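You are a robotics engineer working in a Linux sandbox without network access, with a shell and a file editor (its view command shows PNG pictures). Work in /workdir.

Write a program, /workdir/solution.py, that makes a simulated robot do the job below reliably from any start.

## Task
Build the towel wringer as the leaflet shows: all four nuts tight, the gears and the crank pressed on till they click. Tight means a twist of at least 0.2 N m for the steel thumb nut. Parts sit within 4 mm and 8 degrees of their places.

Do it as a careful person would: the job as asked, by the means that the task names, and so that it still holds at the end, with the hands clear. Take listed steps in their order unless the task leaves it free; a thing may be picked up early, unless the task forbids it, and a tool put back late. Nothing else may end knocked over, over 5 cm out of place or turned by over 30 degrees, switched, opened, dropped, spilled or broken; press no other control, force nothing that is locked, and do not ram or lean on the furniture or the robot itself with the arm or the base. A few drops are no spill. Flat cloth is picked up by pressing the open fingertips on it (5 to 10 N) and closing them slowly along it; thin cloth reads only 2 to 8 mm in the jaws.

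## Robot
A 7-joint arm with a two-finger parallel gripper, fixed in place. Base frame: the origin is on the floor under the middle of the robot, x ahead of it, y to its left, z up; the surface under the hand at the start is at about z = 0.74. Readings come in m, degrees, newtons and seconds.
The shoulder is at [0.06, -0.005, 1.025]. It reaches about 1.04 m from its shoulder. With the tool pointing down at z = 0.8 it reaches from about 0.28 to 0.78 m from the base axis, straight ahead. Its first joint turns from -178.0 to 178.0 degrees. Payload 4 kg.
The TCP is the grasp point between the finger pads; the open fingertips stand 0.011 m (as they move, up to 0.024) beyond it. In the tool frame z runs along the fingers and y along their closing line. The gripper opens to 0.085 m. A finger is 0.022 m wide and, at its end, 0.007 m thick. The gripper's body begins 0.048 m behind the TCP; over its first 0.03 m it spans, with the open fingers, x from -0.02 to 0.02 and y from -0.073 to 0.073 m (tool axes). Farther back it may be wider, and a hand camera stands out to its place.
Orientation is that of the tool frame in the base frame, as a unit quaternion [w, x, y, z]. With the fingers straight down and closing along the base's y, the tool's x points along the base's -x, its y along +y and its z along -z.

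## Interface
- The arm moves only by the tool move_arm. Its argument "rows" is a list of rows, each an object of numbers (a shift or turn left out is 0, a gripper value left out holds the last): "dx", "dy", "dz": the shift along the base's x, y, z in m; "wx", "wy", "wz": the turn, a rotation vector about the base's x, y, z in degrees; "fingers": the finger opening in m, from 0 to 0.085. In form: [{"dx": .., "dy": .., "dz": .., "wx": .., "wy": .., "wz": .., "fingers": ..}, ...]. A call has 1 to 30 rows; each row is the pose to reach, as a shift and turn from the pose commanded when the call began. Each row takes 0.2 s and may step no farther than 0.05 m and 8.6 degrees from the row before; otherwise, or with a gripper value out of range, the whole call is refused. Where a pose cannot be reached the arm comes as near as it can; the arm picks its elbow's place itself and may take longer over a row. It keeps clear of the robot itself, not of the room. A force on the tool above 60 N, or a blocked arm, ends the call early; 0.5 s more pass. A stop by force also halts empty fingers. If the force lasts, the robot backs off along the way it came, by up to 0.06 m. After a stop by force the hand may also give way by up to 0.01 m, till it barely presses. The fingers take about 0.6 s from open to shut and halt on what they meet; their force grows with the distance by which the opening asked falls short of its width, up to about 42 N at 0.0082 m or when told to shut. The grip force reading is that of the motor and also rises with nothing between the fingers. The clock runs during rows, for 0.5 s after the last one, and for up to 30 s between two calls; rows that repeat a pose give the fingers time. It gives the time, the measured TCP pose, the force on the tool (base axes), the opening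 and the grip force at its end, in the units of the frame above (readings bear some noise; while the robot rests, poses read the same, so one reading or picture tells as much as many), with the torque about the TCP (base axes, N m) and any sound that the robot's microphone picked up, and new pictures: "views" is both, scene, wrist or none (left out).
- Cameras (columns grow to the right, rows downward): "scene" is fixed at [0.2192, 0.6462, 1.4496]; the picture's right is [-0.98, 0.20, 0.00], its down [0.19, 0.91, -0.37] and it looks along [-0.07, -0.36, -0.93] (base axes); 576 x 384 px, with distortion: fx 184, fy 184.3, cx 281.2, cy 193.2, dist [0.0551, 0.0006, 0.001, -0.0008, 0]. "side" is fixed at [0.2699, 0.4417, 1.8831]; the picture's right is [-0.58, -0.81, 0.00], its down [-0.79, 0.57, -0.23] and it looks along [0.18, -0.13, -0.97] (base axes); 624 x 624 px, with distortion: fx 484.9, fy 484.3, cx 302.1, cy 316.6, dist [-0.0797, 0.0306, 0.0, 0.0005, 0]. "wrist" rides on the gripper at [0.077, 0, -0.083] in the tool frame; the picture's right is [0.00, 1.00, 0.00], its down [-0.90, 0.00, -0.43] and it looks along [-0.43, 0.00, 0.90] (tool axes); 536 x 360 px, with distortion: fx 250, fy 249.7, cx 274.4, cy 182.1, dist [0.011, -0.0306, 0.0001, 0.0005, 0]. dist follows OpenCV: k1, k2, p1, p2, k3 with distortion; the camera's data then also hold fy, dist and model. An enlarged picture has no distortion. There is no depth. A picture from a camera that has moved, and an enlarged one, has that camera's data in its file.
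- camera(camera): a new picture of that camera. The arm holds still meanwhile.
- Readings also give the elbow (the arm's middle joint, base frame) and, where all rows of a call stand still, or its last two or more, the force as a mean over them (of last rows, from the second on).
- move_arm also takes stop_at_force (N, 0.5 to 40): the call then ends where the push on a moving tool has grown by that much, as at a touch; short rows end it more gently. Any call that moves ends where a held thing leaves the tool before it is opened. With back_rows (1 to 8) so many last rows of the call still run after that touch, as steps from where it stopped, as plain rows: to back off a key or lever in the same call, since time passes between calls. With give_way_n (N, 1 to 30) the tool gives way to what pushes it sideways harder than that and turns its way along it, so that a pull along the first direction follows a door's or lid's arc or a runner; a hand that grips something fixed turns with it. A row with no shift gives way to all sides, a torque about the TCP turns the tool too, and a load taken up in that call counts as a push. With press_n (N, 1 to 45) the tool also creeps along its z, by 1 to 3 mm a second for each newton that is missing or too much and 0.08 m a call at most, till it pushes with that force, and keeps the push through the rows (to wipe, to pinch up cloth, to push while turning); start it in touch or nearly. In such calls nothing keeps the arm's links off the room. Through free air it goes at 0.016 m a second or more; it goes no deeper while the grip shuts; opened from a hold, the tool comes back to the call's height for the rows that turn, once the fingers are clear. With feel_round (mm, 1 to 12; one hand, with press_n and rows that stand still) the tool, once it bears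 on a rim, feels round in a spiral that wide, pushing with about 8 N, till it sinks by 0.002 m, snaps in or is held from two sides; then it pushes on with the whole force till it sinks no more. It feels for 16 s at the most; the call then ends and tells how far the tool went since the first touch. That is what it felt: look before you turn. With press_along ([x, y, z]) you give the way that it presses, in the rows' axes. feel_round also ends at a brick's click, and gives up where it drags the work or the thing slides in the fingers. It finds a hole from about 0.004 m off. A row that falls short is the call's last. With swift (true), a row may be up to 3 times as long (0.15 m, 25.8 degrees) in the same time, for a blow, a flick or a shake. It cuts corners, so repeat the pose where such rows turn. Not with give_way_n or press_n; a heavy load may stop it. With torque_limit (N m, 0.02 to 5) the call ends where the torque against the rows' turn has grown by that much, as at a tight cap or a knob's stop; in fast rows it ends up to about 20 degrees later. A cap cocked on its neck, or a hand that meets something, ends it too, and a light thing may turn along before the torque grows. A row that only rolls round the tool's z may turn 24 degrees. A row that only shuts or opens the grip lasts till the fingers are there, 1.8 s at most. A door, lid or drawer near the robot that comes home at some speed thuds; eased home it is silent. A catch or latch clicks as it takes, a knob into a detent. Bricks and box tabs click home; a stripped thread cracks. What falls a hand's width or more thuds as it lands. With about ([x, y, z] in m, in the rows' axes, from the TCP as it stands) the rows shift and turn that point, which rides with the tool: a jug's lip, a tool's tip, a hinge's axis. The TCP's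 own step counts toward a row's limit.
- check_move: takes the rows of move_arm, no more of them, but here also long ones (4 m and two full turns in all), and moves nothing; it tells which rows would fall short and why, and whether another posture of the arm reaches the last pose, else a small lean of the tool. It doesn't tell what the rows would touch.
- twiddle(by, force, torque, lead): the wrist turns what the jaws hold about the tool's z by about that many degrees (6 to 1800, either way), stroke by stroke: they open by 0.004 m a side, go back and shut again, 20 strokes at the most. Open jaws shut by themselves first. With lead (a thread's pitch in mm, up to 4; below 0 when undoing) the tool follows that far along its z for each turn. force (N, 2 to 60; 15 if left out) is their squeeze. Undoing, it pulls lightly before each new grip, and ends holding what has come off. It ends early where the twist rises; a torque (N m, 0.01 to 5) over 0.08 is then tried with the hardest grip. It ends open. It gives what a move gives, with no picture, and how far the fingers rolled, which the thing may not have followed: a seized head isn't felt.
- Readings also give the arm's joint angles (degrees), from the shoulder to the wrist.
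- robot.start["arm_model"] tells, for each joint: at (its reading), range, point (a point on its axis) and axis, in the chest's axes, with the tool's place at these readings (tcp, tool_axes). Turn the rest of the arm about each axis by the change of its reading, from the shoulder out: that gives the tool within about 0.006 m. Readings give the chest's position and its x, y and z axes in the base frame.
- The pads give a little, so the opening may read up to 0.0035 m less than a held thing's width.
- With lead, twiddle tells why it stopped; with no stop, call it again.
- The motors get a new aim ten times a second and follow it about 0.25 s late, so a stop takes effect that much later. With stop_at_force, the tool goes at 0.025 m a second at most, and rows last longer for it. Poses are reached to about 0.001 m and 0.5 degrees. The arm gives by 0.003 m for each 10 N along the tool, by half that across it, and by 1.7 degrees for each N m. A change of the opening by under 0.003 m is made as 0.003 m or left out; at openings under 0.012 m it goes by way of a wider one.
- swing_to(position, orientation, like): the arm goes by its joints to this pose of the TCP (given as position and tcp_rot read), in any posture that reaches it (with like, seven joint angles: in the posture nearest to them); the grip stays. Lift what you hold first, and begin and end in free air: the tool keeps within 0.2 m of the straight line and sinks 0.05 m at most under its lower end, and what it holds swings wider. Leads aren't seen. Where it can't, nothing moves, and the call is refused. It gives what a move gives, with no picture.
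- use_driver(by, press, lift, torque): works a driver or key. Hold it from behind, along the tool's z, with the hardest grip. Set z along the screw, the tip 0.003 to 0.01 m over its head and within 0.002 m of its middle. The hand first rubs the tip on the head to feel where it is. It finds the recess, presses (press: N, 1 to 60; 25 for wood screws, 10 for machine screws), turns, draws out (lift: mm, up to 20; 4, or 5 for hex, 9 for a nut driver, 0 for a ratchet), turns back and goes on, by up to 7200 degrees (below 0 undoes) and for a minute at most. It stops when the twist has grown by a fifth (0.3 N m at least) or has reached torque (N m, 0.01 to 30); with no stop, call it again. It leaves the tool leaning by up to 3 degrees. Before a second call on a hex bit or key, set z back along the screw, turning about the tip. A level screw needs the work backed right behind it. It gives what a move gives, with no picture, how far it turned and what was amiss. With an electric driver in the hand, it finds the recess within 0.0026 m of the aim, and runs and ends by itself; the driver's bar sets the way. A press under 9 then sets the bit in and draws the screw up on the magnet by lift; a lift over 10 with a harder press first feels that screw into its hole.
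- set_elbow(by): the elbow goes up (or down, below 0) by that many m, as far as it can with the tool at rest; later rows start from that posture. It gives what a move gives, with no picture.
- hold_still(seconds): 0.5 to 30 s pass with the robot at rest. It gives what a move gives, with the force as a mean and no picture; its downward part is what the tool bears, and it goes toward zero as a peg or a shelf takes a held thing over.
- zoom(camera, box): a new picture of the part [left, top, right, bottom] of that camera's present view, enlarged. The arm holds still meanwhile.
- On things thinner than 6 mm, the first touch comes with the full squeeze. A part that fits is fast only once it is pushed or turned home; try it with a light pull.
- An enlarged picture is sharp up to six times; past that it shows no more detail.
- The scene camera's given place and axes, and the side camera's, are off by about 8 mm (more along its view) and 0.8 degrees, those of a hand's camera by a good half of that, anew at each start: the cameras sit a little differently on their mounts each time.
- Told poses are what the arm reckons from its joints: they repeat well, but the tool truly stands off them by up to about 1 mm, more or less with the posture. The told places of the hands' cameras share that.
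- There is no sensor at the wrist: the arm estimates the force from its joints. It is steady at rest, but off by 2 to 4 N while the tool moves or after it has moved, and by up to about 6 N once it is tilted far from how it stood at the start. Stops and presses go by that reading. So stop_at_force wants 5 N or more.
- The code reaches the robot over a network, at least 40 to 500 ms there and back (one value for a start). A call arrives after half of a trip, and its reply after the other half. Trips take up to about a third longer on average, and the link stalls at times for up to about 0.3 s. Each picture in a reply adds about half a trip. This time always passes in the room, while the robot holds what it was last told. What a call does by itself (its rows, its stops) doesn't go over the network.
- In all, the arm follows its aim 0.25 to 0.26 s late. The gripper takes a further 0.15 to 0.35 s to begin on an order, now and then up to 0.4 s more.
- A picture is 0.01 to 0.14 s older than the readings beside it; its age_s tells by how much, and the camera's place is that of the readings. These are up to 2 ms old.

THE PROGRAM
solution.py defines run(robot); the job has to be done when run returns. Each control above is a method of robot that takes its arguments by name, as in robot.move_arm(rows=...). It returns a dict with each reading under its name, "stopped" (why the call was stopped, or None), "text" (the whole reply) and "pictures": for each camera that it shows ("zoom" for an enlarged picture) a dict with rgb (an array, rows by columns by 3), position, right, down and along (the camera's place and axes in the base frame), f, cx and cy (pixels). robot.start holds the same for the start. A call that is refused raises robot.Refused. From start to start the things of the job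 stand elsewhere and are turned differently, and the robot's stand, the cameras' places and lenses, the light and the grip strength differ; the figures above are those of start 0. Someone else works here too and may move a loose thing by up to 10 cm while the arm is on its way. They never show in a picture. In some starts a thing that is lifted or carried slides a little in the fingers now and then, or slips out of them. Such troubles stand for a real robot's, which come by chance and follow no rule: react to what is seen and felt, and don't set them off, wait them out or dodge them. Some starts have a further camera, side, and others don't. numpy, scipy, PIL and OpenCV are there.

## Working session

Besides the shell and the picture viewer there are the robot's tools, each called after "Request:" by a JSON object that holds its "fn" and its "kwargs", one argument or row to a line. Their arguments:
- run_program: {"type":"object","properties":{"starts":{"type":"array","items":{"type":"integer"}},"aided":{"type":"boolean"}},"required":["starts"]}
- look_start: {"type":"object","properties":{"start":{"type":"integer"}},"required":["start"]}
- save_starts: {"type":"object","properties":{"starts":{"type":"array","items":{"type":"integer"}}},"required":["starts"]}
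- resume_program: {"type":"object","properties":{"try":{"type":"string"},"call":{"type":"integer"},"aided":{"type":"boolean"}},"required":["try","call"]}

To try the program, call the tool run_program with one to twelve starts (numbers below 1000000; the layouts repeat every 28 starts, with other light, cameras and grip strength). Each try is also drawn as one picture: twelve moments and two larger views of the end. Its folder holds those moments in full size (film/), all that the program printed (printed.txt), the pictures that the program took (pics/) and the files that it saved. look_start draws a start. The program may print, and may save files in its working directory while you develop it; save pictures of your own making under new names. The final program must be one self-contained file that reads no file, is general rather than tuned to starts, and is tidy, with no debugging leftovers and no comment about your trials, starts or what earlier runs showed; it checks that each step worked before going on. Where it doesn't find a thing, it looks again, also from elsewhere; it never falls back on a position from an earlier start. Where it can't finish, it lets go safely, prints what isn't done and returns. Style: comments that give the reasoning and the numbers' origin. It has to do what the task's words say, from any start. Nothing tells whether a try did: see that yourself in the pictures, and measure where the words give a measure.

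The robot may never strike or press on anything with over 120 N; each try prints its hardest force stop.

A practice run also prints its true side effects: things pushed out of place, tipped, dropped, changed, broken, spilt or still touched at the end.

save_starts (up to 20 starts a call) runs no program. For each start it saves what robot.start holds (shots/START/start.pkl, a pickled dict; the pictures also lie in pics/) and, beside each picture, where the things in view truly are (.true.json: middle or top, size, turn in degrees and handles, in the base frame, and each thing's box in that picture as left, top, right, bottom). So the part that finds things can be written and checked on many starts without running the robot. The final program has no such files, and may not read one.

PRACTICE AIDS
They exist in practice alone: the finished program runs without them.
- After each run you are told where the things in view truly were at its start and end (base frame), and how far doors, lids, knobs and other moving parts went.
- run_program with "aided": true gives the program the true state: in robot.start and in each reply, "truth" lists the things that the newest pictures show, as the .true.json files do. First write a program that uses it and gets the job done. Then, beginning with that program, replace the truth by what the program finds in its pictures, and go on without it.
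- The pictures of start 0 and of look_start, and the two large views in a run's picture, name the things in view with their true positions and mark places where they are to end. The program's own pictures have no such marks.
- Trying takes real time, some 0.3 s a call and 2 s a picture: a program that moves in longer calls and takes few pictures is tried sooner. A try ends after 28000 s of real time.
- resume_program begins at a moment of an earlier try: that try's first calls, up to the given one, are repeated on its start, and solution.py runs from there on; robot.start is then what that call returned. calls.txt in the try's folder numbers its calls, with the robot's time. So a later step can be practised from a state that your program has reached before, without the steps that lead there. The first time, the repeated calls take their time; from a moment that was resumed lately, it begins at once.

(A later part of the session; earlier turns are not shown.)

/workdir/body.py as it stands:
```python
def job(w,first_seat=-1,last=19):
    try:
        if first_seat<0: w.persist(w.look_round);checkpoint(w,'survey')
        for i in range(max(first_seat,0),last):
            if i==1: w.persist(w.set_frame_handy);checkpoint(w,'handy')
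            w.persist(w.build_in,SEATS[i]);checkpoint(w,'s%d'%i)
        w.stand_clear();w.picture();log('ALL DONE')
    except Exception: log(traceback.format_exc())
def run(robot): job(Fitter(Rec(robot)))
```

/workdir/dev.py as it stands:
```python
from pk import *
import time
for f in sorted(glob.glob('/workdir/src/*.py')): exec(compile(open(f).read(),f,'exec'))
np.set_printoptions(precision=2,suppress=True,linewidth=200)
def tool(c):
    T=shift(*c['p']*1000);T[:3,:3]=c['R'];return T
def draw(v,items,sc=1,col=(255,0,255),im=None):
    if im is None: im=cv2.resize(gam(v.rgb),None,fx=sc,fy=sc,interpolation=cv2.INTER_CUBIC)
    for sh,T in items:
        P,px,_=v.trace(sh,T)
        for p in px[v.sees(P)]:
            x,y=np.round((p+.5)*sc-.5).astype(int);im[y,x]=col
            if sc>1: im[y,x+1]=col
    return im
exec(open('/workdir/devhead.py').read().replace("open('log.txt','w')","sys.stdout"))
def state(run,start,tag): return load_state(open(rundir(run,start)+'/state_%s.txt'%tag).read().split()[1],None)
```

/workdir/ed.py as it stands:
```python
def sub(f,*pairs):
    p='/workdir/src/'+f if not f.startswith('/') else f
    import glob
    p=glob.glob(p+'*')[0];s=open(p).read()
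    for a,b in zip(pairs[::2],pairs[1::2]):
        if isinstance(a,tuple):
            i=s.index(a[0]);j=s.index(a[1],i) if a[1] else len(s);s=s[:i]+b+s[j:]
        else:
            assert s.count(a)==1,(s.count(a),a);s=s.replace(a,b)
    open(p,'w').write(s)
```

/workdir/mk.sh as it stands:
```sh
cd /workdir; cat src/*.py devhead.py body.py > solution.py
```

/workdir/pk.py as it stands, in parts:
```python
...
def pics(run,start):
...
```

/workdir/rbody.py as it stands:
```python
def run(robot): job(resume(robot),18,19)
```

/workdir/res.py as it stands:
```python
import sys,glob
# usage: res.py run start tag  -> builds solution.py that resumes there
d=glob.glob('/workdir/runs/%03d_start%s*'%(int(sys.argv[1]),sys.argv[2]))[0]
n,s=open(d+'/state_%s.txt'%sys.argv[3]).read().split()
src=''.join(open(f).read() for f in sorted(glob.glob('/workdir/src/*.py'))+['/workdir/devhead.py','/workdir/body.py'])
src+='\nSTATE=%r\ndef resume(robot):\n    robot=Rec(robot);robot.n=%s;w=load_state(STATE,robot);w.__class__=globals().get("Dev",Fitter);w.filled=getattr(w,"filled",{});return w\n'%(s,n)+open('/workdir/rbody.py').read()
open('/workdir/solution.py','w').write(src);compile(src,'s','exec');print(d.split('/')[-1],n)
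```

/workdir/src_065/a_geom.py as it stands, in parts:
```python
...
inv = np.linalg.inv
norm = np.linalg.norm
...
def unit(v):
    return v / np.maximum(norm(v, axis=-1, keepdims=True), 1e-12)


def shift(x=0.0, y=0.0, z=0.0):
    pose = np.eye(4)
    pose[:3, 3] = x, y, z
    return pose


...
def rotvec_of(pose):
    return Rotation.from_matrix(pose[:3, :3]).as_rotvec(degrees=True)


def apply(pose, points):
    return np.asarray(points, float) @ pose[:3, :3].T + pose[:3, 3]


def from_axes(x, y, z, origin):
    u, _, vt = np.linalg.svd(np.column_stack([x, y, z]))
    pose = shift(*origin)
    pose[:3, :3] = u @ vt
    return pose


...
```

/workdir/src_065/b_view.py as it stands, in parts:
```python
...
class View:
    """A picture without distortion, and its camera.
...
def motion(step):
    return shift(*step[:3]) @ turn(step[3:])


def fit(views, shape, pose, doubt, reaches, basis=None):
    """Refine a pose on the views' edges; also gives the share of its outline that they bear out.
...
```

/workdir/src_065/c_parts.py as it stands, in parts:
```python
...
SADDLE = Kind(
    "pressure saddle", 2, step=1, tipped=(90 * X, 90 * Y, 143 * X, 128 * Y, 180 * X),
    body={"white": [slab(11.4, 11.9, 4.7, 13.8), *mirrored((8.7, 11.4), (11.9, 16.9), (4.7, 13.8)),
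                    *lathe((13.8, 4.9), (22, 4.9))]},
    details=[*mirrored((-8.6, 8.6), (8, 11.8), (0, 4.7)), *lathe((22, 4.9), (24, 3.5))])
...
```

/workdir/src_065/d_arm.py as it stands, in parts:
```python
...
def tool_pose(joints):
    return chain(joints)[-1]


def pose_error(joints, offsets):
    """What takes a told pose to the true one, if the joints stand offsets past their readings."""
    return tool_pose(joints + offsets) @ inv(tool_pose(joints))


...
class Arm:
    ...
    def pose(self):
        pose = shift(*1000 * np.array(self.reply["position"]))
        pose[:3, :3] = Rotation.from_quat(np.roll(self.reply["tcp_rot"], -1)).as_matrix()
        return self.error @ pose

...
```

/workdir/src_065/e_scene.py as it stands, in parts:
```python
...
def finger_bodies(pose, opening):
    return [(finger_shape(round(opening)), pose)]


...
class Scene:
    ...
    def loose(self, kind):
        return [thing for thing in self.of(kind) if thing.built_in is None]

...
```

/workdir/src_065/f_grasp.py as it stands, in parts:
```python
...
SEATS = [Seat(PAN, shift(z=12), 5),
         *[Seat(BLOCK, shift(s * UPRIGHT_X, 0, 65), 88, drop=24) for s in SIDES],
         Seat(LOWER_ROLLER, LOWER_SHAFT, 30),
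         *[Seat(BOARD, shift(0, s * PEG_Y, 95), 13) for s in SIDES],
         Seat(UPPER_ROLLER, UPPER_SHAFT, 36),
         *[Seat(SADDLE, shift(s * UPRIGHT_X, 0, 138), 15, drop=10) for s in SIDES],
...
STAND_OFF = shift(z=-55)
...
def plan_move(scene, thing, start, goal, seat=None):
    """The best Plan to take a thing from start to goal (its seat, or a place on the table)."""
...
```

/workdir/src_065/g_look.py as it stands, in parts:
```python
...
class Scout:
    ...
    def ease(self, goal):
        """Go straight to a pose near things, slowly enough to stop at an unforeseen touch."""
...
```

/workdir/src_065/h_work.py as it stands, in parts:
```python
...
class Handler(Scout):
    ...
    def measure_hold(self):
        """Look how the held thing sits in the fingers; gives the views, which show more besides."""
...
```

View /workdir/m.jpg

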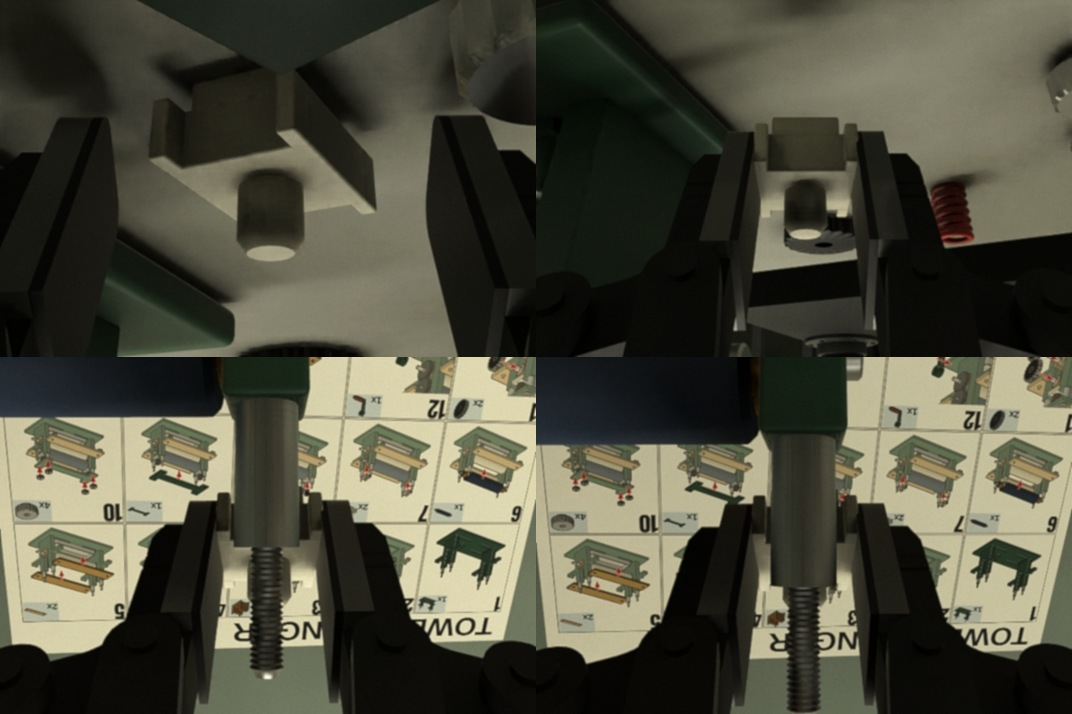

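```bash
cd /workdir && grep -n '^take pressure' runs/066_start187/log.txt; cat > t.py <<'E'
exec(open('dev.py').read())
P=pics(66,187);w=state(66,187,'s7');sc=w.scene
c=[c for c in P if c['call']==346][0];c['rgb']=c['rgb']
E=pose_error(c['q'],w.arm.offsets);T=E@tool(c)
v=View(c,w.white,w.mount,E);v.hand=finger_bodies(T,c['width']*1e3);v.blockers=[]
th=sc.loose(SADDLE)[0];pl=plan_move(sc,th,th.pose,sc.frame.pose@SEATS[8].pose,SEATS[8]);print(pl.grasp.pose[:3,2:].T)
G=shift(.38,0,.46)@inv(pl.grasp.pose)
basis=T@shift(*apply(G,pl.grasp.point));down=unit(-T[2,:3]*(1,0,1));basis=basis@from_axes(np.cross(Y,down),Y,down,0*Z);local=inv(basis)@T@G
r=[]
for x,z,t in itertools.product((-6,-3,0,3,6),(-3,0,3),(-20,-10,0,10,20)):
    p,s=fit([v],SADDLE.shape,basis@motion((x,0,z,0,t,0))@local,(3,.4,3,.3,4,.3),(4,2.5,1.5,.8),basis);d=inv(basis)@p@inv(local);r.append((s,p,d))
for s,p,d in sorted(r,key=first)[::-1][:40:4]:print(round(s,2),d[:3,3],rotvec_of(d))
for x in (-6,-3,0,3,6):
    p,s=fit([v],SADDLE.shape,basis@motion((x,0,0,0,0,0))@local,(3,.4,.01,.3,.4,.3),(4,2.5,1.5,.8),basis);d=inv(basis)@p@inv(local);print(x,round(s,2),d[:3,3],rotvec_of(d))
E
python t.py
```

```text
531:take pressure saddle 1.1 [ 297.84 -258.93  752.47] [ 0.    5.71 30.6 ] [ 0.   -0.26 -0.97] 14.0 6
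575:take pressure saddle 12.9 [517.55 -40.86 752.47] [  0.   -11.02  28.4 ] [ 0.    0.5  -0.87] 26.0 10
632:take pressure saddle 2.9 [497.04 236.25 894.69] [ 0.   -6.48 33.5 ] [ 0.    0.26 -0.97] 14.0 4
[[  0.     0.5   -0.87]
 [  0.   -11.02  28.4 ]]
0.57 [-3.91  0.22 -0.72] [-0.09 -1.54  0.16]
0.57 [-3.77  0.21 -0.73] [-0.1  -1.19  0.15]
0.57 [-4.12  0.22 -0.64] [-0.1  -1.62  0.16]
0.57 [-4.83  0.21 -0.39] [-0.1  -2.03  0.18]
0.55 [-4.94  0.21 -0.49] [-0.1  -3.15  0.19]
0.49 [-1.97  0.26 -2.49] [-0.04 -5.68  0.1 ]
0.46 [-3.99  0.19  5.11] [-0.03 23.02  0.07]
0.44 [-6.07  0.25  2.35] [-0.06  7.81  0.14]
0.41 [-3.76  0.25 -2.12] [ -0.05 -18.3    0.07]
0.41 [-4.75  0.18 -1.58] [  0.03 -19.83   0.01]
-6 0.55 [-4.94  0.22 -0.02] [-0.08 -0.21  0.17]
-3 0.55 [-4.93  0.22 -0.01] [-0.08 -0.17  0.18]
0 0.54 [-4.91  0.22 -0.  ] [-0.07 -0.13  0.18]
3 0.54 [-4.87  0.23  0.  ] [-0.07 -0.08  0.19]
6 0.29 [ 3.23 -0.11 -0.  ] [ 0.02  0.02 -0.05]
```

```bash
cd /workdir && python - <<'E'
from ed import sub
sub('h_',"""        self.ease(tool @ STAND_OFF if above is None else tool_pose(above))
        self.measure_hold()
""","""        self.ease(tool @ STAND_OFF if above is None else tool_pose(above))
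        self.measure_hold(squared=norm(rotvec_of(inv(grasp.pose) @ pick.tool)) > 5)
""",
"    def measure_hold(self):","    def measure_hold(self, squared=False):",
"""        basis = tool @ shift(*apply(self.gripped, self.grasp.point))
        roll =""","""        pinch = tool @ shift(*apply(self.gripped, self.grasp.point))
        down = unit(-tool[2, :3] * (1, 0, 1))
        basis, widely = pinch @ from_axes(np.cross(Y, down), Y, down, 0 * Z), (4, 2.5, 1.5, 0.8)
        if squared:     # as the jaws turned it square, it may have been shoved along them
            self.gripped = inv(tool) @ fit(views, shape, tool @ self.gripped,
                                           (3, 0.01, 0.01, 0.01, 0.01, 0.01), widely, basis)[0]
        roll =""",
"doubt, (2, 1.2, 0.8, 0.6), basis)","doubt, (2, 1.2, 0.8, 0.6), pinch)",
"""        down = unit(-tool[2, :3] * (1, 0, 1))
        basis = basis @ from_axes(np.cross(Y, down), Y, down, 0 * Z)
        local,""","""        local,""",
"fit(views, shape, guess, doubt, (4, 2.5, 1.5, 0.8), basis)","fit(views, shape, guess, doubt, widely, basis)")
E
awk 'length>100' src/*.py | grep -v 'log('; sed -i '/^r=\[\]/,$d' t.py; cat >> t.py <<'E'
p,s=fit([v],SADDLE.shape,T@G,(3,.01,.01,.01,.01,.01),(4,2.5,1.5,.8),basis);d=inv(basis)@p@inv(local);print(round(s,2),d[:3,3],rotvec_of(d))
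E
python t.py; grep -hE '^take (pressure|bearing)' runs/06[06]_*/log.txt runs/0{48,50}_*/log.txt | awk '{print $(NF-1)}' | sort | uniq -c
```

```text
[[  0.     0.5   -0.87]
 [  0.   -11.02  28.4 ]]
0.51 [-4.87  0.   -0.  ] [-0. -0.  0.]
    207 14.0
      6 20.0
      3 26.0
      2 5.0
      1 9.0
```

```bash
cd /workdir && cat src/a_geom.py | sed -n 1,60p; sed -n 135,215p src/d_arm.py
```

```text
import contextlib
import copy
import itertools
from collections import namedtuple
from functools import cached_property, lru_cache
from operator import itemgetter

import cv2
import numpy as np
from scipy.spatial import ConvexHull
from scipy.spatial.transform import Rotation

# ---------------------------------------------------------------------------------------------
# Geometry. Lengths are in mm, angles in degrees, poses are 4 x 4 matrices.
# ---------------------------------------------------------------------------------------------

X, Y, Z = np.eye(3)
inv = np.linalg.inv
norm = np.linalg.norm
first, second = itemgetter(0), itemgetter(1)


def unit(v):
    return v / np.maximum(norm(v, axis=-1, keepdims=True), 1e-12)


def shift(x=0.0, y=0.0, z=0.0):
    pose = np.eye(4)
    pose[:3, 3] = x, y, z
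    return pose


def turn(rotvec, about=(0, 0, 0)):
    pose = np.eye(4)
    pose[:3, :3] = cv2.Rodrigues(np.radians(np.asarray(rotvec, float)))[0]
    pose[:3, 3] = about - pose[:3, :3] @ about
    return pose


def rotvec_of(pose):
    return Rotation.from_matrix(pose[:3, :3]).as_rotvec(degrees=True)


def apply(pose, points):
    return np.asarray(points, float) @ pose[:3, :3].T + pose[:3, 3]


def from_axes(x, y, z, origin):
    u, _, vt = np.linalg.svd(np.column_stack([x, y, z]))
    pose = shift(*origin)
    pose[:3, :3] = u @ vt
    return pose


def heading(v):
    return np.degrees(np.arctan2(v[1], v[0]))


def levelled(pose):
    """The pose that stands level at z = 0 under this one."""
    def __init__(self, robot):
        self.robot, self.reply = robot, robot.start
        self.offsets = np.zeros(7)      # by how much the joints truly stand beyond their readings
        self.aim, self.readings = self.pose, 1
        self.clicked = False            # whether a click has been heard since this was last reset

    @property
    def error(self):
        return pose_error(self.joints, self.offsets)

    @property
    def pose(self):
        pose = shift(*1000 * np.array(self.reply["position"]))
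        pose[:3, :3] = Rotation.from_quat(np.roll(self.reply["tcp_rot"], -1)).as_matrix()
        return self.error @ pose

    @property
    def joints(self):
        return np.array(self.reply["joint angles"])

    @property
    def opening(self):
        return 1000 * self.reply["width"]

    def call(self, name, **arguments):
        """Make a call that moves the arm; gives why it was stopped, or None."""
        try:
            self.reply = getattr(self.robot, name)(**arguments)
        except self.robot.Refused as refusal:
            raise Trouble(f"{name} was refused: {refusal}") from None
        self.aim, self.readings = self.pose, 1
        self.clicked |= any(word in str(self.reply.get("heard")) for word in ("snap", "click"))
        return self.reply["stopped"]

    def trim(self):
        """Count the last reading toward aim; the tool must stand free."""
        self.readings = min(self.readings + 1, 4)
        miss = np.r_[(self.pose - self.aim)[:3, 3], rotvec_of(self.pose @ inv(self.aim))]
        miss /= self.readings
        self.aim = shift(*miss[:3]) @ turn(miss[3:], self.aim[:3, 3]) @ self.aim

    def follow(self, poses, opening=None, **options):
        for done in range(0, len(poses), 30):
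            start, *part = inv(self.error) @ [self.aim, *poses[done:done + 30]]     # as told
            rows, readings = [], self.readings
            for pose in part:
                values = np.r_[(pose - start)[:3, 3] / 1000, rotvec_of(pose @ inv(start))]
                rows.append(dict(zip(("dx", "dy", "dz", "wx", "wy", "wz"), values.tolist())))
                if opening is not None:
                    rows[-1]["fingers"] = float(min(opening, WIDE_OPEN)) / 1000
            if self.call("move_arm", rows=rows, **options):
                break
            if set(options) <= {"stop_at_force", "torque_limit"}:
                self.aim, self.readings = self.error @ part[-1], readings
        return self.reply["stopped"]

    def move(self, pose, step=30, turn_step=8.0, **options):
        """Go straight to a pose, step mm a row; the last row is doubled to let the arm settle."""
        return self.follow(between(self.aim, pose, step, turn_step) + [pose], **options)

    def grip(self, opening):
        self.follow([self.aim], opening)

    def swing(self, joints, halvings=4):
        """Go to a posture on a line in the joints."""
        poses = [tool_pose(step) for step in sweep(self.joints, joints)]
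        stray = np.array([pose[:3, 3] for pose in poses])
        stray -= np.linspace(stray[0], stray[-1], len(stray))
        # swing_to keeps to that line only where the tool neither strays nor dips much on it.
        if norm(stray, axis=1).max() < 150 and stray[:, 2].min() > -35:
            quaternion = np.roll(Rotation.from_matrix(poses[-1][:3, :3]).as_quat(), 1)
            with contextlib.suppress(Trouble):
                return self.call("swing_to", position=(poses[-1][:3, 3] / 1000).tolist(),
                                 orientation=quaternion.tolist(), like=joints.tolist())
        if halvings:
            return (self.swing((self.joints + joints) / 2, halvings - 1)
                    or self.swing(joints, halvings - 1))
        # Rows take the tool the same way, but let the elbow wander, so they do short pieces only.
        return self.follow([pose for start, end in zip([self.aim] + poses[1:], poses[1:])
                            for pose in between(start, end, 30)] + poses[-1:])
```

```bash
cd /workdir && echo 'def run(robot): job(resume(robot),8,9)' > rbody.py; python res.py 66 187 s7
```

```text
066_start187 335
```

Request:
{"fn": "resume_program", "kwargs": {
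  "try": "066_start187",
  "call": 335
}}

```text
start 187: the program ran to its end; ended at 889 s after 28 calls; force stops 0; side effects: none; picture: runs/067_start187/film.png
truly, at the start (base frame, m): wringer frame middle [0.492, 0.137, 0.841], turned 86.0 degrees; drip pan middle [0.352, 0.166, 0.751], turned -93.0 degrees; bearing block middle [0.645, 0.161, 0.753], turned -8.0 degrees; pressure saddle middle [0.299, -0.258, 0.752], turned 178.0 degrees; coil spring middle [0.371, -0.049, 0.753], turned 105.0 degrees; bearing block middle [0.382, -0.2, 0.753], turned -47.0 degrees; pressure saddle middle [0.519, -0.04, 0.752], turned -89.0 degrees; coil spring middle [0.395, -0.251, 0.753], turned 92.0 degrees; lower roller middle [0.386, 0.452, 0.768], turned -176.0 degrees; upper roller middle [0.465, 0.466, 0.768], turned -177.0 degrees; feed board middle [0.54, 0.479, 0.762], turned -91.0 degrees; feed board middle [0.616, 0.478, 0.762], turned -91.0 degrees; bridge middle [0.644, -0.157, 0.762], turned -71.0 degrees; steel thumb nut middle [0.407, -0.119, 0.747], turned 66.0 degrees; steel thumb nut middle [0.629, 0.074, 0.747], turned -51.0 degrees; steel thumb nut middle [0.46, -0.113, 0.747], turned 136.0 degrees
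truly, at the end (base frame, m): wringer frame middle [0.492, 0.137, 0.841], turned 86.0 degrees; drip pan middle [0.493, 0.138, 0.763], turned 86.0 degrees; bearing block middle [0.486, 0.037, 0.818], turned -94.0 degrees; pressure saddle middle [0.485, 0.036, 0.89], turned -94.0 degrees; coil spring middle [0.371, -0.049, 0.753], turned 105.0 degrees; bearing block middle [0.499, 0.237, 0.818], turned -94.0 degrees; pressure saddle middle [0.498, 0.236, 0.89], turned 86.0 degrees; coil spring middle [0.395, -0.251, 0.753], turned 92.0 degrees; lower roller middle [0.491, 0.123, 0.823], turned 176.0 degrees; upper roller middle [0.492, 0.132, 0.866], turned 176.0 degrees; feed board middle [0.427, 0.141, 0.839], turned -94.0 degrees; feed board middle [0.558, 0.133, 0.839], turned -94.0 degrees; bridge middle [0.644, -0.157, 0.762], turned -71.0 degrees; steel thumb nut middle [0.407, -0.119, 0.747], turned 66.0 degrees; steel thumb nut middle [0.629, 0.074, 0.747], turned -51.0 degrees; steel thumb nut middle [0.46, -0.113, 0.747], turned 136.0 degrees
```

```bash
cd /workdir && grep -E '^hold|SLID|NOT SEAT|TROUBLE|^close_up|ALL' runs/067_start187/log.txt | cut -c1-130; echo 'def run(robot): job(resume(robot),18,19)' > rbody.py; python res.py 60 172 s17
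```

```text
close_up pressure saddle [518.43 -40.78 740.47] [0.88 0.07 0.  ] [-0.    0.    0.06] 0.71 0.47
close_up pressure saddle [517.62 -40.45 740.47] [-0.8   0.34  0.  ] [ 0.    0.   -0.07] 0.69 0.42
hold [-0.1  0.4 -0.1] [ 0.3 -0.3 -0.5] 0.57 [0.2 0.2 3.9] [ 0.1 23.2 -0.1] 0.47
hold [-0.   0.4 -0. ] [-0.  -0.1 -0. ] 0.52 [-0.1  0.3  2.5] [0.  8.6 0. ] 0.50
hold [0.3 0.2 0.2] [ 0.1 -0.2 -0.1] 0.53 [-0.1  0.1  2.9] [-0.1  8.4  0.1] 0.48
close_up pressure saddle [498.02 235.88 879.26] [-0.48 -0.3   0.79] [-0.23 -0.24 -0.14] 0.73 0.98
ALL DONE
060_start172 1039
```

Request:
{"fn": "resume_program", "kwargs": {
  "try": "060_start172",
  "call": 1039
}}

```text
start 172: the program ran to its end; ended at 2911 s after 74 calls; force stops 0; side effects: none; picture: runs/068_start172/film.png
truly, at the start (base frame, m): wringer frame middle [0.655, -0.26, 0.841], turned 28.0 degrees; drip pan middle [0.502, -0.145, 0.751], turned 58.0 degrees; bearing block middle [0.399, -0.387, 0.753], turned -122.0 degrees; pressure saddle middle [0.296, -0.331, 0.752], turned -129.0 degrees; coil spring middle [0.239, -0.497, 0.753], turned 84.0 degrees; bearing block middle [0.206, -0.435, 0.753], turned -148.0 degrees; pressure saddle middle [0.31, -0.661, 0.752], turned -14.0 degrees; coil spring middle [0.404, -0.309, 0.753], turned 96.0 degrees; lower roller middle [0.685, 0.089, 0.768], turned 136.0 degrees; upper roller middle [0.749, 0.04, 0.768], turned 136.0 degrees; feed board middle [0.884, -0.023, 0.762], turned -141.0 degrees; feed board middle [0.932, -0.082, 0.762], turned -141.0 degrees; bridge middle [0.437, -0.554, 0.762], turned -135.0 degrees; steel thumb nut middle [0.344, -0.368, 0.747], turned -139.0 degrees; steel thumb nut middle [0.524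, -0.578, 0.747], turned -101.0 degrees; steel thumb nut middle [0.44, -0.26, 0.747], turned -172.0 degrees
truly, at the end (base frame, m):
```

```bash
cd /workdir && grep -E '^take|^stopover|SLID|NOT SEAT|TROUBLE|ALL|snap|click' runs/068_start172/log.txt | cut -c1-130; tail -3 runs/068_start172/log.txt | cut -c1-150; sh mk.sh
```

```text
stopover [ 271.18 -519.51  750.96]
take crank 3.4 [ 368.62 -487.65  750.03] [-0.   19.28  8.  ] [ 0. -1.  0.] 14.0 0
stopover [ 227.46 -470.53  739.97]
take crank 5.1 [ 255.26 -482.51  750.25] [61.   18.54 48.54] [ 0.   -0.71 -0.71] 14.0 0
take crank 1.9 [ 255.75 -482.11  768.04] [-1.46  0.   28.38] [ 0.26  0.   -0.97] 14.0 0
  #1105 move_arm {'rows': 6, 'stop_at_force': 7} t 2894.3 [ 417.3 -319.6  823.4] F [-6.7, 0.4, 3.8] w 22.1 29.8 q [-81, 63, -2, 10
ALL DONE
  #1112 swing_to {'like': [-46.27, 13.99, 0.0, 85.49, 0.0, 66.74, -0.0]} t 2910.6 [ 396.2 -350.7 1080.8] F [0.3, 0.4, -1.2] w 30.0 0.1 q [-45, 14, 1, 
  #1113 camera pic 14
ALL DONE
```

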